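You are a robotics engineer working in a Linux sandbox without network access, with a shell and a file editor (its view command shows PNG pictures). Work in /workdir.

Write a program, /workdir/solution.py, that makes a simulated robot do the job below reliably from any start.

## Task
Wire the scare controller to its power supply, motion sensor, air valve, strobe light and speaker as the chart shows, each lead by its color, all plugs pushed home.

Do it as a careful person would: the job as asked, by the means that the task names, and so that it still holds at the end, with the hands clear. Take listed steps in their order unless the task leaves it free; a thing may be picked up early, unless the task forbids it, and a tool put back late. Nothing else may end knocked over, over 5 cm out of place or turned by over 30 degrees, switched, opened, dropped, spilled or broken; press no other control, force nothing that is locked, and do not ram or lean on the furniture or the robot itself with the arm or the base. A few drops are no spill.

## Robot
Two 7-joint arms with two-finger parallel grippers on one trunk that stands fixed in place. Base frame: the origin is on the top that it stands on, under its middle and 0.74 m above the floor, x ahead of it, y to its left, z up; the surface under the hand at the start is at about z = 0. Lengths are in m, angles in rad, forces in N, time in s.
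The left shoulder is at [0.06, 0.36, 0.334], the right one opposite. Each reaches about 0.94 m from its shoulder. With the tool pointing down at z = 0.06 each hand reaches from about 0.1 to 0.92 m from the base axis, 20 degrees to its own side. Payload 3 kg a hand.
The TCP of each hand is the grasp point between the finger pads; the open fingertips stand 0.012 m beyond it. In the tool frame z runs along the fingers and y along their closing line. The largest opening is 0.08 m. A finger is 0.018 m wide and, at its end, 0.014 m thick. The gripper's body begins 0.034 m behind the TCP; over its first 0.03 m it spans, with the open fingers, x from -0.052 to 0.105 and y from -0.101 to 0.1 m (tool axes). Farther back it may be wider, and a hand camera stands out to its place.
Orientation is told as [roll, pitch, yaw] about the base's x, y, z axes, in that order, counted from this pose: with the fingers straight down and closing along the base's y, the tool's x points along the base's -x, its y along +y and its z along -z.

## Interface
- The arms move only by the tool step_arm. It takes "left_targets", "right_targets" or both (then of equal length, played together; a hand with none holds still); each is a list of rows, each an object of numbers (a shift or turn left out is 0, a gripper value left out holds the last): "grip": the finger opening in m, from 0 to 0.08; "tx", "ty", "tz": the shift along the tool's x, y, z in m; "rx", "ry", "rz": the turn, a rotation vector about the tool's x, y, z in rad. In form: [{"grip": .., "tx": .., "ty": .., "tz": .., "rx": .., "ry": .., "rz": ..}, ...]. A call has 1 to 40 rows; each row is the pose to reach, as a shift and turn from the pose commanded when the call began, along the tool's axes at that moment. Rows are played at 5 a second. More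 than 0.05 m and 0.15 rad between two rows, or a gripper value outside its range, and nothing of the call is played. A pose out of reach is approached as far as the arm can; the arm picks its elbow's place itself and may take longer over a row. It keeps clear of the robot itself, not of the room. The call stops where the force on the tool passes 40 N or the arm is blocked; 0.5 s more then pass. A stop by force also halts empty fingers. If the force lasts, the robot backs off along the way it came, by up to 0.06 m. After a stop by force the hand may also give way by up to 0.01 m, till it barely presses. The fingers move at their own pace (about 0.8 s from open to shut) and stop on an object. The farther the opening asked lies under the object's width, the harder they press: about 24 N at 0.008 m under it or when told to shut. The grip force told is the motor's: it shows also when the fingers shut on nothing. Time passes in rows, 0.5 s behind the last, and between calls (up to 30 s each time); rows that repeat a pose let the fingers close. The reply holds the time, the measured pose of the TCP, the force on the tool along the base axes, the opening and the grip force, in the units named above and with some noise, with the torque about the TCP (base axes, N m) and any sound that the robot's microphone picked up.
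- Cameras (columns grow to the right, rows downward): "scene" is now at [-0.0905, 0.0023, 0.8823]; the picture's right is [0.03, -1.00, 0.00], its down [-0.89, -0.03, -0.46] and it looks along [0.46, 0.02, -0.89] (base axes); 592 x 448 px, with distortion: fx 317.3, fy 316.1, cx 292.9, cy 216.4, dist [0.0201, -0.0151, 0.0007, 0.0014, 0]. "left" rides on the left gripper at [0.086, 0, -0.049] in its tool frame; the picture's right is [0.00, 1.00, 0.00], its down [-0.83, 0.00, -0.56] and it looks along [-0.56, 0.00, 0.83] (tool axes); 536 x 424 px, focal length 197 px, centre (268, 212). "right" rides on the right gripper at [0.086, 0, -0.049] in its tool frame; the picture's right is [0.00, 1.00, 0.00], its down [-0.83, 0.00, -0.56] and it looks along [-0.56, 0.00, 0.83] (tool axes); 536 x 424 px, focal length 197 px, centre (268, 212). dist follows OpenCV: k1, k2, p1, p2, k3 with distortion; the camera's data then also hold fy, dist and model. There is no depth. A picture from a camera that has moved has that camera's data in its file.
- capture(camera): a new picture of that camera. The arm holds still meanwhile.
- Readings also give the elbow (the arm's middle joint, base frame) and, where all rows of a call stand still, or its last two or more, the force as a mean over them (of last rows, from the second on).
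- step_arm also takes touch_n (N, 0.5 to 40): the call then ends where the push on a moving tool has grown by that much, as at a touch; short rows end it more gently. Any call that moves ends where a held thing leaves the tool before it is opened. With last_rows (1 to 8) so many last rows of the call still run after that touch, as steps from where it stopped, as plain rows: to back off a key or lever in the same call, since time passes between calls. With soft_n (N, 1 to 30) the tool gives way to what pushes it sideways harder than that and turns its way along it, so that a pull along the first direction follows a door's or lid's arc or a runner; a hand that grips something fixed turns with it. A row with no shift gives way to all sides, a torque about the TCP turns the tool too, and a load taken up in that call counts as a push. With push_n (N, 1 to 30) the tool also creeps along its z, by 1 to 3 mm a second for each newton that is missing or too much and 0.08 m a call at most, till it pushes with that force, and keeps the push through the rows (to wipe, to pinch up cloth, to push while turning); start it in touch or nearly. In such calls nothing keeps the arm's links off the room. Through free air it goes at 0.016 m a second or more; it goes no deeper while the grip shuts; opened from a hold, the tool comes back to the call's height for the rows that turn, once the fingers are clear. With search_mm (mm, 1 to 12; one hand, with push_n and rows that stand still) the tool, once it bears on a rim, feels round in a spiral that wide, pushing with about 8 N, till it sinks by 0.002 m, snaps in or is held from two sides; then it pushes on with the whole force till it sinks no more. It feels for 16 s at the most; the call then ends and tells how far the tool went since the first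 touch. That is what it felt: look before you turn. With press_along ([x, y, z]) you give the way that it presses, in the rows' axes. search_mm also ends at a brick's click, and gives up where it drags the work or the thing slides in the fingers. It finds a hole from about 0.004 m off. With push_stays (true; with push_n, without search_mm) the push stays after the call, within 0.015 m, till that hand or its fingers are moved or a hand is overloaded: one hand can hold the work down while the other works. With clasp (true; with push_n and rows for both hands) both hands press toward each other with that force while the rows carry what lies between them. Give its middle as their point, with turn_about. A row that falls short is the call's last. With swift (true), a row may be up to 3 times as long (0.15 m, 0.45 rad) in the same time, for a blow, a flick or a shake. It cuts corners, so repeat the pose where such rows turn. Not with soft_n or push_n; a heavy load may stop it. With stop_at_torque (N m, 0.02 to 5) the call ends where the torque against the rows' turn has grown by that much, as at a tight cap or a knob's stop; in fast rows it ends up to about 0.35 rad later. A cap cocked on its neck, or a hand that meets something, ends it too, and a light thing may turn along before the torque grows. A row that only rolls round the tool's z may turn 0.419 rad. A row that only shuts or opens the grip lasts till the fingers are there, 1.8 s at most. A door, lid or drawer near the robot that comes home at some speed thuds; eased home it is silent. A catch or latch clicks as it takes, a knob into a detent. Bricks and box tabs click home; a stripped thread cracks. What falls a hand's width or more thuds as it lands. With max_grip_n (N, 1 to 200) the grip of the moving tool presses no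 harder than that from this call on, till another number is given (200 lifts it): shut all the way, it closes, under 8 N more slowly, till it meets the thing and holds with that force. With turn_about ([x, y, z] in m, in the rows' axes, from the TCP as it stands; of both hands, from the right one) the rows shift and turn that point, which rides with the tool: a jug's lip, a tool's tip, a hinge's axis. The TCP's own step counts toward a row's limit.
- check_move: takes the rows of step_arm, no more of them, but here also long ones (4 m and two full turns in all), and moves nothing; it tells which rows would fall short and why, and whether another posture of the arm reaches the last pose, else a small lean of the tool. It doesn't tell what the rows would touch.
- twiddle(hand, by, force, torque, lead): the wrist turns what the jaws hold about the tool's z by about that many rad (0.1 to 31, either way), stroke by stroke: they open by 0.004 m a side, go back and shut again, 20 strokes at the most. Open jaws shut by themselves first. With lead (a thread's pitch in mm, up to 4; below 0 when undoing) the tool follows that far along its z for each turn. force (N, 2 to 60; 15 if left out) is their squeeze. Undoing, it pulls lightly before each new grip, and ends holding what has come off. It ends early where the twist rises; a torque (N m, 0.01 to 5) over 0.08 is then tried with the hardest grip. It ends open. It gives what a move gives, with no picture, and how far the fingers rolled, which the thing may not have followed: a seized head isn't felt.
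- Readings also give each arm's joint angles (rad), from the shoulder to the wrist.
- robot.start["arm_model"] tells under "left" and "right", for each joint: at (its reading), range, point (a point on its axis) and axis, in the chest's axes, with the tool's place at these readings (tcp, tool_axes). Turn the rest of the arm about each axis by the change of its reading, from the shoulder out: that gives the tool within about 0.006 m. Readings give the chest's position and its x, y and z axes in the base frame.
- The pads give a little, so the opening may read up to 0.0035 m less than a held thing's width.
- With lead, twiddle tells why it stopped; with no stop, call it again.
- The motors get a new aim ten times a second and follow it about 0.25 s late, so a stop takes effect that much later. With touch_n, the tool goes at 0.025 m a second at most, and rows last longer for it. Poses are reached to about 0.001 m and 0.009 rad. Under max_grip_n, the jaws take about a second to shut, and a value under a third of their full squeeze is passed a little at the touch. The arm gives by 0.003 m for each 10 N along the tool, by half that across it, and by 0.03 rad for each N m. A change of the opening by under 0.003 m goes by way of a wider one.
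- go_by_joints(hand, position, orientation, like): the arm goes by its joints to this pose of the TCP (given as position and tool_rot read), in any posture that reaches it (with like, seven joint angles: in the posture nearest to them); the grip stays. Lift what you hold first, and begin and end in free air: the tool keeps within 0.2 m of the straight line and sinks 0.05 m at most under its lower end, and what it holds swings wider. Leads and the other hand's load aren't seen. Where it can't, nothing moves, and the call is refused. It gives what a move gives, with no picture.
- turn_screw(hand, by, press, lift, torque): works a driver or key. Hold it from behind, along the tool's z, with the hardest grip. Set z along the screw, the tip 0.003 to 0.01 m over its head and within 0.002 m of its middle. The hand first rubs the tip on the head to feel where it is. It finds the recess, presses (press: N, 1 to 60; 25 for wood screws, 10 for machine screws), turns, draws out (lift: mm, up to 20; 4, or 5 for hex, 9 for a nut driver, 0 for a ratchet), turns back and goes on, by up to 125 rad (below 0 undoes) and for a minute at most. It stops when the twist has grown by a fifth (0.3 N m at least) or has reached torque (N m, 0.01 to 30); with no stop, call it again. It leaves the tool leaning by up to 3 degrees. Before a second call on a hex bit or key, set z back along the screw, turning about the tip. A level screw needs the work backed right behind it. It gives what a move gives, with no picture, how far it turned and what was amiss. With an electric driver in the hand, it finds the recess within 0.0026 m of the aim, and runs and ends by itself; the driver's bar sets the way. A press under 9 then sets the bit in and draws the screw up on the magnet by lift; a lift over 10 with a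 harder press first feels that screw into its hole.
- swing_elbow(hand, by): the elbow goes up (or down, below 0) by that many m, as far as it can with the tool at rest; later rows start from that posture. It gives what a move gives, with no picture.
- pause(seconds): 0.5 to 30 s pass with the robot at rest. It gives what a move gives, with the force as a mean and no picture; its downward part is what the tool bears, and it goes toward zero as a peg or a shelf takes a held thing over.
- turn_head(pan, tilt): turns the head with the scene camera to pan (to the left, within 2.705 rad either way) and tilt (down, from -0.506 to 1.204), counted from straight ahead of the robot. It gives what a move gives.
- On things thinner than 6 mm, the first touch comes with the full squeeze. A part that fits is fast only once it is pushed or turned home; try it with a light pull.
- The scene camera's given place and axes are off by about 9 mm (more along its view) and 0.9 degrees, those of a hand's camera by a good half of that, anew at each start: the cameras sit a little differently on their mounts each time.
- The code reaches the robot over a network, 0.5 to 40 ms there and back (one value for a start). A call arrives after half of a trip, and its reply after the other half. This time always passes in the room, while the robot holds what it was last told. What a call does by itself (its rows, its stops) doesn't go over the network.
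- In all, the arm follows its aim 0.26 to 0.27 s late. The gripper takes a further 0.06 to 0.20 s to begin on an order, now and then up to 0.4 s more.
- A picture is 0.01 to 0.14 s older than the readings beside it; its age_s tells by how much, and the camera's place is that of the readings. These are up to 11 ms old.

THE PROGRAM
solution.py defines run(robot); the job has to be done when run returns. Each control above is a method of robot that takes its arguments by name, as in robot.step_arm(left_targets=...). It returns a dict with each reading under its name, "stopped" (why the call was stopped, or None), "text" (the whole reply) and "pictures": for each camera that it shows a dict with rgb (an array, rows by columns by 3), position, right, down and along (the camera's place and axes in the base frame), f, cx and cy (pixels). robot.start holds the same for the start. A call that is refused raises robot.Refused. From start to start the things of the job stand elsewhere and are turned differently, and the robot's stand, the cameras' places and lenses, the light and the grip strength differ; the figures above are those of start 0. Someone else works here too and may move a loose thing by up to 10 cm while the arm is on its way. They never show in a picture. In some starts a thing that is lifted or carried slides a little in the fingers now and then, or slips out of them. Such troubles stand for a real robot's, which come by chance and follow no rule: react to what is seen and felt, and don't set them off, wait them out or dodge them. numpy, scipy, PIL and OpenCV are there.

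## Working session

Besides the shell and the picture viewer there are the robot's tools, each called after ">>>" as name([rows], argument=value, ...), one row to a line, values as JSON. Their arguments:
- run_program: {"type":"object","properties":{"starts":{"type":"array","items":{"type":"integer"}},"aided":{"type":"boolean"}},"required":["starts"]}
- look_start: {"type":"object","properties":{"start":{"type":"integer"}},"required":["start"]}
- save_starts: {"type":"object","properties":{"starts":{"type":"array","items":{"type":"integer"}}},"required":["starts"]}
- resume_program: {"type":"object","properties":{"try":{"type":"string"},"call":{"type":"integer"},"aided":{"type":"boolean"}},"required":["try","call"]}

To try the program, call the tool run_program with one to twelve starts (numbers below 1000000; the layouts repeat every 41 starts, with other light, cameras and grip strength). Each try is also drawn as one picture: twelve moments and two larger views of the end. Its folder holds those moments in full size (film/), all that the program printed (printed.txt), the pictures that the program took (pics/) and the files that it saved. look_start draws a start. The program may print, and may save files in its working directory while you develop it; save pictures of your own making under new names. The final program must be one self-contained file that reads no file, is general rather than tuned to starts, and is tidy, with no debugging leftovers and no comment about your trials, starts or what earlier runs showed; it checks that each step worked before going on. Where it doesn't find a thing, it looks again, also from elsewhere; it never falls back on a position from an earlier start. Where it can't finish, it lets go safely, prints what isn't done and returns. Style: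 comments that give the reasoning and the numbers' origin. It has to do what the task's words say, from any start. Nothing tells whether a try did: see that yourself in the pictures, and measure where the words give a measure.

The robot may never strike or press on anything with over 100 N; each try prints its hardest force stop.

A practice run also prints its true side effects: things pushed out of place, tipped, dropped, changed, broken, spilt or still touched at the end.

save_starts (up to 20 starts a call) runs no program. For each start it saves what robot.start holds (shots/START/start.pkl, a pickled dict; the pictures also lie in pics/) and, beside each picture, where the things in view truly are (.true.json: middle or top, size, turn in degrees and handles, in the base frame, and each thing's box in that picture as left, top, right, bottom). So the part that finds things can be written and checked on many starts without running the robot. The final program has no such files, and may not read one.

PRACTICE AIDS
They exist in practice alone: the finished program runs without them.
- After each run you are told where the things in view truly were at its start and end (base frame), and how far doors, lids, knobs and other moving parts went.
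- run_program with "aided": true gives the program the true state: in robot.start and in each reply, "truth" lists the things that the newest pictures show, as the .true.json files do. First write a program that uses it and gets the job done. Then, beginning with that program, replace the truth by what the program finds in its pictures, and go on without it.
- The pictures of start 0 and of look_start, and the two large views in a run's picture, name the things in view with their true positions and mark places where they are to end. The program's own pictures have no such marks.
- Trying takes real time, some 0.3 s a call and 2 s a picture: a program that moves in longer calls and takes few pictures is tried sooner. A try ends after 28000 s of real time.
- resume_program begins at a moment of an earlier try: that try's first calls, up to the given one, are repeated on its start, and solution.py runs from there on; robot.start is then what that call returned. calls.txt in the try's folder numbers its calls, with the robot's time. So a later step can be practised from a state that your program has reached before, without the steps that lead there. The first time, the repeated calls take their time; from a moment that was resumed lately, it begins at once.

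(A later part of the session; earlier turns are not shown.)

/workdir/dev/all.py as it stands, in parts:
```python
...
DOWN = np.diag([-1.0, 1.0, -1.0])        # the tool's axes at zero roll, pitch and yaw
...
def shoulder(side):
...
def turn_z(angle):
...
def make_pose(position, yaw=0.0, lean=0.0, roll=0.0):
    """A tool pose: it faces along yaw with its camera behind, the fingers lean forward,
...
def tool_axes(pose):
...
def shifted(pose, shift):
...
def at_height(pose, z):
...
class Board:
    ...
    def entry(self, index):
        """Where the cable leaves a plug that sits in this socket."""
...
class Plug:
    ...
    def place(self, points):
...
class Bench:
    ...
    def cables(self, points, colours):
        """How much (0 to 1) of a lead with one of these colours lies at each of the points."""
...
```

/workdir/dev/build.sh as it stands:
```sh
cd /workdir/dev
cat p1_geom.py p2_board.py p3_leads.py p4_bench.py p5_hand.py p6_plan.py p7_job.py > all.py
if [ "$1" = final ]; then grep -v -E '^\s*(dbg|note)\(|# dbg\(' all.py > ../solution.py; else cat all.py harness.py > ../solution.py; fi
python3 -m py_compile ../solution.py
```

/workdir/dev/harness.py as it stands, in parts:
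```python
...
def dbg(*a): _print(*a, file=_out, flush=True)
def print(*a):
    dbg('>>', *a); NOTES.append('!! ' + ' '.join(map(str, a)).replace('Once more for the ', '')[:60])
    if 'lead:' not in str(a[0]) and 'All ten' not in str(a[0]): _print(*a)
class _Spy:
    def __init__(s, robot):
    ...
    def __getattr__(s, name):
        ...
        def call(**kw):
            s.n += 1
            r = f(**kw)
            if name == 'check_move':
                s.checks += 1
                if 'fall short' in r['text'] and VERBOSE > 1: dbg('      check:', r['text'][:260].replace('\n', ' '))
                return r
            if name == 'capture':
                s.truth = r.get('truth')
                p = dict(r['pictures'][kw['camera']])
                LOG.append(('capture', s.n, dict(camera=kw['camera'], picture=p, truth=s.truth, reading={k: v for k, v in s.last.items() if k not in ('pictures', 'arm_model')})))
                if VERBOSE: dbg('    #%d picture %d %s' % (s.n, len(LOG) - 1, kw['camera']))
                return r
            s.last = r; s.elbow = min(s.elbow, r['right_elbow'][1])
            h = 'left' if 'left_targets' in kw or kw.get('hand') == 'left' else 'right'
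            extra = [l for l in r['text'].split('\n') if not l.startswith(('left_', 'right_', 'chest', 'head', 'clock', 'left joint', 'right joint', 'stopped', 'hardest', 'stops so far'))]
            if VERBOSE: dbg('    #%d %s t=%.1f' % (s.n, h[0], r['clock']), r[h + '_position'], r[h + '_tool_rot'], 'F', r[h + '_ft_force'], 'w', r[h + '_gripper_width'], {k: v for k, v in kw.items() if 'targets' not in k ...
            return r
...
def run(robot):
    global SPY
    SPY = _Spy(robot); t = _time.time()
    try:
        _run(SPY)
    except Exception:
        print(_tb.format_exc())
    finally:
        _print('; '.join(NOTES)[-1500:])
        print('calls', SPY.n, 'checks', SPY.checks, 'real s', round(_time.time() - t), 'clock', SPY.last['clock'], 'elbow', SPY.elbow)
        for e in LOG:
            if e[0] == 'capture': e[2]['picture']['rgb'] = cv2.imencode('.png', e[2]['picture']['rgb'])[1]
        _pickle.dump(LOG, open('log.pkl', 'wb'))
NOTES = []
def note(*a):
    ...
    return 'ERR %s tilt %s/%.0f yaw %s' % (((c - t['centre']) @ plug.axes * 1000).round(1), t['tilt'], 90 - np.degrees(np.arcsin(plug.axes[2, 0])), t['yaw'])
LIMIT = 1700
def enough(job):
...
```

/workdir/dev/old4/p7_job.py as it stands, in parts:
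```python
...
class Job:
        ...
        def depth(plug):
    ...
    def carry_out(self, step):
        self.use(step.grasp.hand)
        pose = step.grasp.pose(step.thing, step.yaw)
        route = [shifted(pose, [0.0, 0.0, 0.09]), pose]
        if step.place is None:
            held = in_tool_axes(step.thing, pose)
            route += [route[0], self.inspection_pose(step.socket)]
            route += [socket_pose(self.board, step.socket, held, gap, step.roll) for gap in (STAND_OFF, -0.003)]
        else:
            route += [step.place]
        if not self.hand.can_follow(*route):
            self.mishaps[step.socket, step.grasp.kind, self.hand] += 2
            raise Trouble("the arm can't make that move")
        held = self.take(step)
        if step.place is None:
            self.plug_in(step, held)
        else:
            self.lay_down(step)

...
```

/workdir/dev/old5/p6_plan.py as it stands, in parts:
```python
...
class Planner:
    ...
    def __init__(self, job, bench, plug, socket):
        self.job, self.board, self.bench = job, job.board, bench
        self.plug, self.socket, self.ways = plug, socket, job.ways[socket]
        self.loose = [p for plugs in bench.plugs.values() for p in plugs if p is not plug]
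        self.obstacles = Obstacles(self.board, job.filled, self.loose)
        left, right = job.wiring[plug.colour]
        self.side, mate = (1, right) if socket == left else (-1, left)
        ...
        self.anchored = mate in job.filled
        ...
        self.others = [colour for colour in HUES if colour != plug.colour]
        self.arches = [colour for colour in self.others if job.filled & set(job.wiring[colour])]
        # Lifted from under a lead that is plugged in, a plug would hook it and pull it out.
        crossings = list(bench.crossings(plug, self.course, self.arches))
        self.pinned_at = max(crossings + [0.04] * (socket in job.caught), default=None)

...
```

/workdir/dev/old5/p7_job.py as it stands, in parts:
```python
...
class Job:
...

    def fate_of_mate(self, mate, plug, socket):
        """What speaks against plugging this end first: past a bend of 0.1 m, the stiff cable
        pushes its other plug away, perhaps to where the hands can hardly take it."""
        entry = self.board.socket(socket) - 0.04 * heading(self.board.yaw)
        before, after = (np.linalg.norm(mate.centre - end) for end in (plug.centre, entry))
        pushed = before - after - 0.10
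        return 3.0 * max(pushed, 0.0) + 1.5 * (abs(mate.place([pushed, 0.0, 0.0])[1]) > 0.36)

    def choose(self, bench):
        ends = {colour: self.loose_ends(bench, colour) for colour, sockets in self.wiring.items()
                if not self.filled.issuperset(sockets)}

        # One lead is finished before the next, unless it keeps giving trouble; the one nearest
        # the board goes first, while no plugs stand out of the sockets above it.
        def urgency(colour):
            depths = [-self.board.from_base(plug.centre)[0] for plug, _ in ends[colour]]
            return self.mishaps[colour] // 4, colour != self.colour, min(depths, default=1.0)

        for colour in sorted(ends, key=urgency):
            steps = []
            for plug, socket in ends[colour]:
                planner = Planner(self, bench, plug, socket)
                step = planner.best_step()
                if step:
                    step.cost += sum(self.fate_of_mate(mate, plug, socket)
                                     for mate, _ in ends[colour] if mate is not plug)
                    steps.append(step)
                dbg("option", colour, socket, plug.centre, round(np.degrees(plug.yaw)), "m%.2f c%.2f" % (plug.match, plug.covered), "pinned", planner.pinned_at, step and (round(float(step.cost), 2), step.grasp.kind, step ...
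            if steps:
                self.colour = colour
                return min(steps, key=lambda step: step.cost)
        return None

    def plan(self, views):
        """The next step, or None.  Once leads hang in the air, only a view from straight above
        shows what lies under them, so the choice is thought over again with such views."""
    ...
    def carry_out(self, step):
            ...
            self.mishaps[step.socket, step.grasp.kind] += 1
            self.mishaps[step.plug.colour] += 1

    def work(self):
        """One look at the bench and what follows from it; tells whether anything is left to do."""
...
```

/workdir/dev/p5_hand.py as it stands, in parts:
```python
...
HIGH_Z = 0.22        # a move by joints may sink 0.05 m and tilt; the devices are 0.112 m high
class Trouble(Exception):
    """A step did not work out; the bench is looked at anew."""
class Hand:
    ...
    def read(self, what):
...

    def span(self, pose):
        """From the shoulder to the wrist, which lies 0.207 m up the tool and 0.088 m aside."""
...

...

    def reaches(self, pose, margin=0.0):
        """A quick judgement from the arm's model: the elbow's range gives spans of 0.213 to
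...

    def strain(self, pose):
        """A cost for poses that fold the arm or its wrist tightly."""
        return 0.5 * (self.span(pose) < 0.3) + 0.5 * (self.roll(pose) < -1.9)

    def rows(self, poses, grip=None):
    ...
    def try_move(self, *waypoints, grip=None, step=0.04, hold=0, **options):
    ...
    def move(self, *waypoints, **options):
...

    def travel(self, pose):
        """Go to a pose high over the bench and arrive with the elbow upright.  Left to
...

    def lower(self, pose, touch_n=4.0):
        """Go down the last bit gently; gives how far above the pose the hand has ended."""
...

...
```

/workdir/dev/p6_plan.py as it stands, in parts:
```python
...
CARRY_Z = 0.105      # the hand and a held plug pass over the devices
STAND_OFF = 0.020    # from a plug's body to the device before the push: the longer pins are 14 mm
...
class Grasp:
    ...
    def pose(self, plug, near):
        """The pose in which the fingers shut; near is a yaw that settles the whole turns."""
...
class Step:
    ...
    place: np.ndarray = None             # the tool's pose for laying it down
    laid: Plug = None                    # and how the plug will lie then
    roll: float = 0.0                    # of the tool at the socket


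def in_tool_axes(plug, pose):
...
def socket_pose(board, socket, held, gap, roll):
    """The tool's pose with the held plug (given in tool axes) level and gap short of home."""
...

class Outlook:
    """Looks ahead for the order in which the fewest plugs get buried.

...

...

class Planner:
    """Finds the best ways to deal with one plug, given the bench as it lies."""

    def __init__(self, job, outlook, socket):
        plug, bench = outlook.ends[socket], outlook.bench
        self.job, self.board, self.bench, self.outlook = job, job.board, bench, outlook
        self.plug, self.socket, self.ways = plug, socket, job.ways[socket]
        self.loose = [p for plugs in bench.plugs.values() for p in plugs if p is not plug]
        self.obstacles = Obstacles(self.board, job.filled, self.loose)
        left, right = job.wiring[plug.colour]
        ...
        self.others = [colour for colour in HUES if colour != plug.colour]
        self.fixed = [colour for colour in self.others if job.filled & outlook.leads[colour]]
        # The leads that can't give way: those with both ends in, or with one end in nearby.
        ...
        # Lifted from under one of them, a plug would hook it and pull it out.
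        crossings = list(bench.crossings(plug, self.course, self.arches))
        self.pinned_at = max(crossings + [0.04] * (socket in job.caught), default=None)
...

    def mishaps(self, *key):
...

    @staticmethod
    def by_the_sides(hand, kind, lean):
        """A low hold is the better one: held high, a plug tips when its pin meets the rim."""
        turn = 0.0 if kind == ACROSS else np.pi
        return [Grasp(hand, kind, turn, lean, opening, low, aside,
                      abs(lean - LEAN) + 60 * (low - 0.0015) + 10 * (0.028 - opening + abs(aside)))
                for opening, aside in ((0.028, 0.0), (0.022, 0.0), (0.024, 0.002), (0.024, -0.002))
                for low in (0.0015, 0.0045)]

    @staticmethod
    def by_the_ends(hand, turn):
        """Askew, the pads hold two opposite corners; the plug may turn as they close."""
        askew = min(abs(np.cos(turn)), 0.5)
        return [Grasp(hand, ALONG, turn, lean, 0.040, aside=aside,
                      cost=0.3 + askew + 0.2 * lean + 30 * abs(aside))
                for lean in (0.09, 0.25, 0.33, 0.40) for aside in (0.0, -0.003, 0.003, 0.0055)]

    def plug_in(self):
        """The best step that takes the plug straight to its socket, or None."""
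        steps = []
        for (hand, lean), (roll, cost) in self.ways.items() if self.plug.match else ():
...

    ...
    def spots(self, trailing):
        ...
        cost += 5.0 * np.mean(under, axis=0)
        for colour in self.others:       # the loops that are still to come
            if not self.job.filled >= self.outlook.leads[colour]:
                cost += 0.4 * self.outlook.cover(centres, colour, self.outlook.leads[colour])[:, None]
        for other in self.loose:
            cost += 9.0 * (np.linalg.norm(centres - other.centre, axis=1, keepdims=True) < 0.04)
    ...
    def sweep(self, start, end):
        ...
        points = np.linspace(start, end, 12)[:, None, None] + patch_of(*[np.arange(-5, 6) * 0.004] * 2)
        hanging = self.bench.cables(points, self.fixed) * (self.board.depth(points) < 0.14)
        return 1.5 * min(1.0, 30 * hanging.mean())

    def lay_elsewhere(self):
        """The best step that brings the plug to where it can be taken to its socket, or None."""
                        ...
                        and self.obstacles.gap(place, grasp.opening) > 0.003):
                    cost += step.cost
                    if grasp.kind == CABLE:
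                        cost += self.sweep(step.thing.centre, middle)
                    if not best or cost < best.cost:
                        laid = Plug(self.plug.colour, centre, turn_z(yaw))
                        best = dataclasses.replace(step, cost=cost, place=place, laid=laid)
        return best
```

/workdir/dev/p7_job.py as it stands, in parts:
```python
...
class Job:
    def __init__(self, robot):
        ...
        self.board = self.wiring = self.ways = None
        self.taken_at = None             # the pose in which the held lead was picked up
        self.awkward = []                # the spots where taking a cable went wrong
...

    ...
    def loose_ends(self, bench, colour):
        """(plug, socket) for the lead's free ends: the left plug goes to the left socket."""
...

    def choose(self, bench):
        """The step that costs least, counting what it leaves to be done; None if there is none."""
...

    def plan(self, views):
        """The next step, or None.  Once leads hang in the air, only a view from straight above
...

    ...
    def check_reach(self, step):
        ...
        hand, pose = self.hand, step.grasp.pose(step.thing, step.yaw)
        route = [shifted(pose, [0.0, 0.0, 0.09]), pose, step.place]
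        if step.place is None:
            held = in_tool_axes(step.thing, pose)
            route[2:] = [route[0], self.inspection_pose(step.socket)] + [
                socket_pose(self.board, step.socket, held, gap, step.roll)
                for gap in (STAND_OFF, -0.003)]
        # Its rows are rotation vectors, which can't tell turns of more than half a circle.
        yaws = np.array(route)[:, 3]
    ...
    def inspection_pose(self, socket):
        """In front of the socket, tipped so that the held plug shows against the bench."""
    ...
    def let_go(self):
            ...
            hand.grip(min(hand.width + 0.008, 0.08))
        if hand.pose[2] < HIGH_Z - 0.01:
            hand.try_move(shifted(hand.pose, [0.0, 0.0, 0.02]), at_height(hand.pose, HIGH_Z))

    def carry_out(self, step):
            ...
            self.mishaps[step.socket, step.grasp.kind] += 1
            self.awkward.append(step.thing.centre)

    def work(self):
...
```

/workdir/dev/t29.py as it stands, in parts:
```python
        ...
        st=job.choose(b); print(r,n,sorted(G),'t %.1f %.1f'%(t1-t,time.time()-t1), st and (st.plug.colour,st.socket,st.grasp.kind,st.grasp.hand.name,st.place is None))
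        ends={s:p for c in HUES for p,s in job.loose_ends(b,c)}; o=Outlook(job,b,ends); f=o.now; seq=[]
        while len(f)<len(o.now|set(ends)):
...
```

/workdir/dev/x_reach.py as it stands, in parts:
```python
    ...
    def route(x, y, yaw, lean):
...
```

```bash
cd /workdir/dev; mkdir -p old6; cp p*.py harness.py old6/; python3 - <<'E'
import re
def sub(f,a,b):
    s=open(f).read(); assert s.count(a)==1,(f,a,s.count(a)); open(f,'w').write(s.replace(a,b))
def cut(f,a,b,new=''):
    s=open(f).read(); i=s.index(a); j=s.index(b,i); open(f,'w').write(s[:i]+new+s[j:])
f='p6_plan.py'
cut(f,'class Outlook:','        self.plug, self.socket, self.ways', '''class Planner:
    """Chooses the next step for one plug, given the bench as it lies.

    Costs are rough odds of a mishap, scaled so that laying a plug elsewhere costs about 1.
    """

    def __init__(self, job, bench, plug, socket):
        self.job, self.board, self.bench = job, job.board, bench
''')
cut(f,'        self.fixed = [colour','        crossings = list(','''        self.arches = [colour for colour in self.others if job.filled & set(job.wiring[colour])]
        # Lifted from under a lead that is plugged in, a plug would hook it and pull it out.
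''')
cut(f,'        for colour in self.others:       # the loops','        for other in self.loose:')
sub(f,'''    laid: Plug = None                    # and how the plug will lie then
''','')
sub(f,'self.bench.cables(points, self.fixed)','self.bench.cables(points, self.arches)')
sub(f,'''                        laid = Plug(self.plug.colour, centre, turn_z(yaw))
                        best = dataclasses.replace(step, cost=cost, place=place, laid=laid)
        return best
''','''                        best = dataclasses.replace(step, cost=cost, place=place)
        return best

    def best_step(self):
        """Plug it in if that is easy; each move that it has had makes the choice less choosy."""
        direct = self.plug_in()
        if direct and direct.cost < 0.8 + 0.4 * self.mishaps("moved"):
            return direct
        moved = self.lay_elsewhere()
        if moved:
            moved.cost += 0.8 + 0.3 * self.mishaps("moved")
        return min(filter(None, (direct, moved)), key=lambda step: step.cost, default=None)
''')
sub(f,'''                    cost += step.cost
''','''                    cost += step.cost + grasp.hand.strain(place)
''')
f='p7_job.py'
sub(f,'''        self.taken_at = None             # the pose''','''        self.colour = None               # of the lead that is being dealt with
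        self.taken_at = None             # the pose''')
cut(f,'    def choose(self, bench):','    def plan(self, views):','''    def fate_of_mate(self, mate, plug, socket):
        """What speaks against plugging this end first: past a bend of 0.1 m, the stiff cable
        pushes its other plug away, perhaps to where the hands can hardly take it."""
        before, after = (np.linalg.norm(mate.centre - end)
                         for end in (plug.centre, self.board.entry(socket)))
        pushed = before - after - 0.10
        return 3.0 * max(pushed, 0.0) + 1.5 * (abs(mate.place([pushed, 0.0, 0.0])[1]) > 0.36)

    def choose(self, bench):
        ends = {colour: self.loose_ends(bench, colour) for colour, sockets in self.wiring.items()
                if not self.filled.issuperset(sockets)}

        # One lead is finished before the next, unless it keeps giving trouble: taken by turns,
        # they would get braided.  The one nearest the board goes first, while no plugs stand
        # out of the sockets above it.
        def urgency(colour):
            depths = [self.board.depth(plug.centre) for plug, _ in ends[colour]]
            return self.mishaps[colour] // 4, colour != self.colour, min(depths, default=1.0)

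        for colour in sorted(ends, key=urgency):
            steps = []
            for plug, socket in ends[colour]:
                planner = Planner(self, bench, plug, socket)
                step = planner.best_step()
                if step:
                    step.cost += sum(self.fate_of_mate(mate, plug, socket)
                                     for mate, _ in ends[colour] if mate is not plug)
                    steps.append(step)
                dbg("option", colour, socket, plug.centre, round(np.degrees(plug.yaw)), "m%.2f c%.2f" % (plug.match, plug.covered), "pinned", planner.pinned_at, planner.crossed, step and (round(float(step.cost), 2), step.grasp.kind, step.grasp.hand.name, step.place))
            if steps:
                self.colour = colour
                return min(steps, key=lambda step: step.cost)
        return None

''')
sub(f,'''            self.awkward.append(step.thing.centre)
''','''            self.mishaps[step.plug.colour] += 1
            self.awkward.append(step.thing.centre)
''')
sub(f,'''        if hand.pose[2] < HIGH_Z - 0.01:
            hand.try_move(shifted(hand.pose, [0.0, 0.0, 0.02]), at_height(hand.pose, HIGH_Z))
''','''        hand.rise()
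''')
sub(f,'''        route = [shifted(pose, [0.0, 0.0, 0.09]), pose, step.place]
        if step.place is None:
            held = in_tool_axes(step.thing, pose)
            route[2:] = [route[0], self.inspection_pose(step.socket)] + [
                socket_pose(self.board, step.socket, held, gap, step.roll)
                for gap in (STAND_OFF, -0.003)]
''','''        route = [shifted(pose, [0.0, 0.0, 0.09]), pose]
        if step.place is None:
            held = in_tool_axes(step.thing, pose)
            route += [route[0], self.inspection_pose(step.socket)] + [
                socket_pose(self.board, step.socket, held, gap, step.roll)
                for gap in (STAND_OFF, -0.003)]
        else:
            route += [step.place, at_height(step.place, CARRY_Z)]
''')
f='p5_hand.py'
cut(f,'    def span(self, pose):','    def reaches(','''    @staticmethod
    def wrist(pose):
        return pose[:3] - 0.207 * tool_axes(pose)[:, 2]

    def span(self, pose):
        """From the shoulder to the last but one joint, which lies 0.088 m aside of the wrist."""
        x, y, z = (self.wrist(pose) - shoulder(self.side)) @ tool_axes(pose)
        return np.hypot(np.hypot(x, y) - 0.088, z)

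    def roll(self, pose):
        """About how far the last joint is turned in."""
        arm = self.wrist(pose) - shoulder(self.side)
        return self.side * (np.arctan2(arm[1], arm[0]) - pose[3])

    def crowding(self, pose):
        """The shift that gives the wrist enough room beside the other arm's shoulder."""
        away = (self.wrist(pose) - shoulder(-self.side)) * [1, 1, 0]
        return away * max(0.19 / np.linalg.norm(away) - 1, 0.0)

''')
sub(f,'''        """A cost for poses that fold the arm or its wrist tightly."""
        return 0.5 * (self.span(pose) < 0.3) + 0.5 * (self.roll(pose) < -1.9)
''','''        """A cost for poses that fold the arm or its wrist tightly, or crowd the other arm."""
        return (0.5 * (self.span(pose) < 0.3) + 0.5 * (self.roll(pose) < -1.9)
                + 20 * np.linalg.norm(self.crowding(pose)))
''')
cut(f,'    def travel(self, pose):','    def lower(','''    def rise(self):
        """Lift the hand well clear of the bench; tells whether it is up."""
        if self.pose[2] < HIGH_Z - 0.01:
            self.try_move(shifted(self.pose, [0.0, 0.0, 0.02]),
                          at_height(shifted(self.pose, self.crowding(self.pose)), HIGH_Z))
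        return self.pose[2] >= HIGH_Z - 0.01

    def travel(self, pose):
        """Go to a pose high over the bench and arrive with the elbow upright.  Left to
        itself, the elbow wanders from move to move, and in time it would meet the wall."""
        if not self.rise():
            note("cannot rise")
            self.try_move(at_height(pose, self.pose[2] + 0.15))
        inward = -self.roll(make_pose(pose[:3]))
        turn = Rotation.from_matrix(tool_axes(pose) @ DOWN).as_euler("xyz")
        try:
            self.job.reading = self.robot.go_by_joints(
                hand=self.name, position=pose[:3].tolist(), orientation=turn.tolist(),
                like=[inward, 0.3, 0.0, 1.9, 0.0, 1.2, inward])
            self.yaw = pose[3]
        except self.robot.Refused:
            note("go_by_joints refused")
            self.move(pose)
        if self.job.reading["stopped"]:
            raise Trouble(self.job.reading["stopped"])

''')
f='harness.py'
sub(f,"s.elbow = min(s.elbow, r['right_elbow'][1])","s.elbow = min(s.elbow, r['right_elbow'][1])\n            if r['right_elbow'][1] < -0.45: dbg('    ELBOW', r['right_elbow'], r['right_joint angles'])")
sub(f,"""    dbg('>>', *a); NOTES.append('!! ' + ' '.join(map(str, a)).replace('Once more for the ', '')[:60])
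    if 'lead:' not in str(a[0]) and 'All ten' not in str(a[0]): _print(*a)""","""    dbg('>>', *a)
    if str(a[0]).startswith(('Not done', 'calls', 'Traceback')): _print(*a)
    else: NOTES.append('!! ' + ' '.join(map(str, a)).replace('Once more for the ', '')[:40])""")
sub(f,"NOTES)[-1500:]","NOTES)[-1100:]")
sub(f,"LIMIT = 1700","LIMIT = 2000")
E
python3 - <<'E'
import re
s=open('/workdir/dev/t29.py').read()
s=s[:s.index("        ends={s:p")]
open('/workdir/dev/t29.py','w').write(s)
E
bash build.sh; python3 t29.py "[0,3,6]" 016_start5 016_start20 2>&1 | cut -c1-220
```

```text
    option yellow 1 [0.431  0.3842 0.0071] 93 m0.84 c0.00 pinned None False None
    option yellow 2 [ 0.4315 -0.0884  0.007 ] -90 m0.83 c0.00 pinned None False (4.31, 'along', 'left', array([ 0.3128, -0.1301,  0.0202, -0.0002,  0.33  ,  0.    ]))
016_start5 0 [] t 2.2 1.0 ('yellow', 2, 'along', 'left', False)
    option yellow 2 [ 0.3075 -0.175   0.007 ] -78 m0.76 c0.00 pinned None False (0.62, 'across', 'left', None)
016_start5 3 [1] t 2.0 0.1 ('yellow', 2, 'across', 'left', True)
    option red 6 [0.415  0.2035 0.0057] 97 m0.84 c0.00 pinned -0.016999999999999994 True (3.63, 'cable', 'left', array([ 0.2505, -0.1458,  0.012 ,  1.1307,  0.    ,  0.    ]))
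016_start5 6 [1, 2, 7] t 2.1 0.5 ('red', 6, 'cable', 'left', False)
    option blue 5 [0.4007 0.1642 0.007 ] 92 m0.82 c0.00 pinned None False (1.44, 'along', 'right', array([0.2901, 0.2352, 0.022 , 0.0276, 0.09  , 0.    ]))
    option blue 8 [ 0.3903 -0.3112  0.0069] -89 m0.84 c0.00 pinned None False (1.84, 'along', 'left', array([ 0.2449, -0.2147,  0.0218,  0.0105,  0.09  ,  0.    ]))
016_start20 0 [] t 2.0 1.0 ('blue', 5, 'along', 'right', False)
    option blue 8 [ 0.2515 -0.1978  0.007 ] -66 m0.87 c0.00 pinned None False (0.46, 'across', 'left', None)
016_start20 3 [5] t 2.3 0.1 ('blue', 8, 'across', 'left', True)
    option yellow 2 [ 0.3544 -0.1091  0.007 ] -66 m0.74 c0.00 pinned None False (0.45, 'across', 'left', None)
016_start20 6 [1, 5, 8] t 2.0 0.1 ('yellow', 2, 'across', 'left', True)
```

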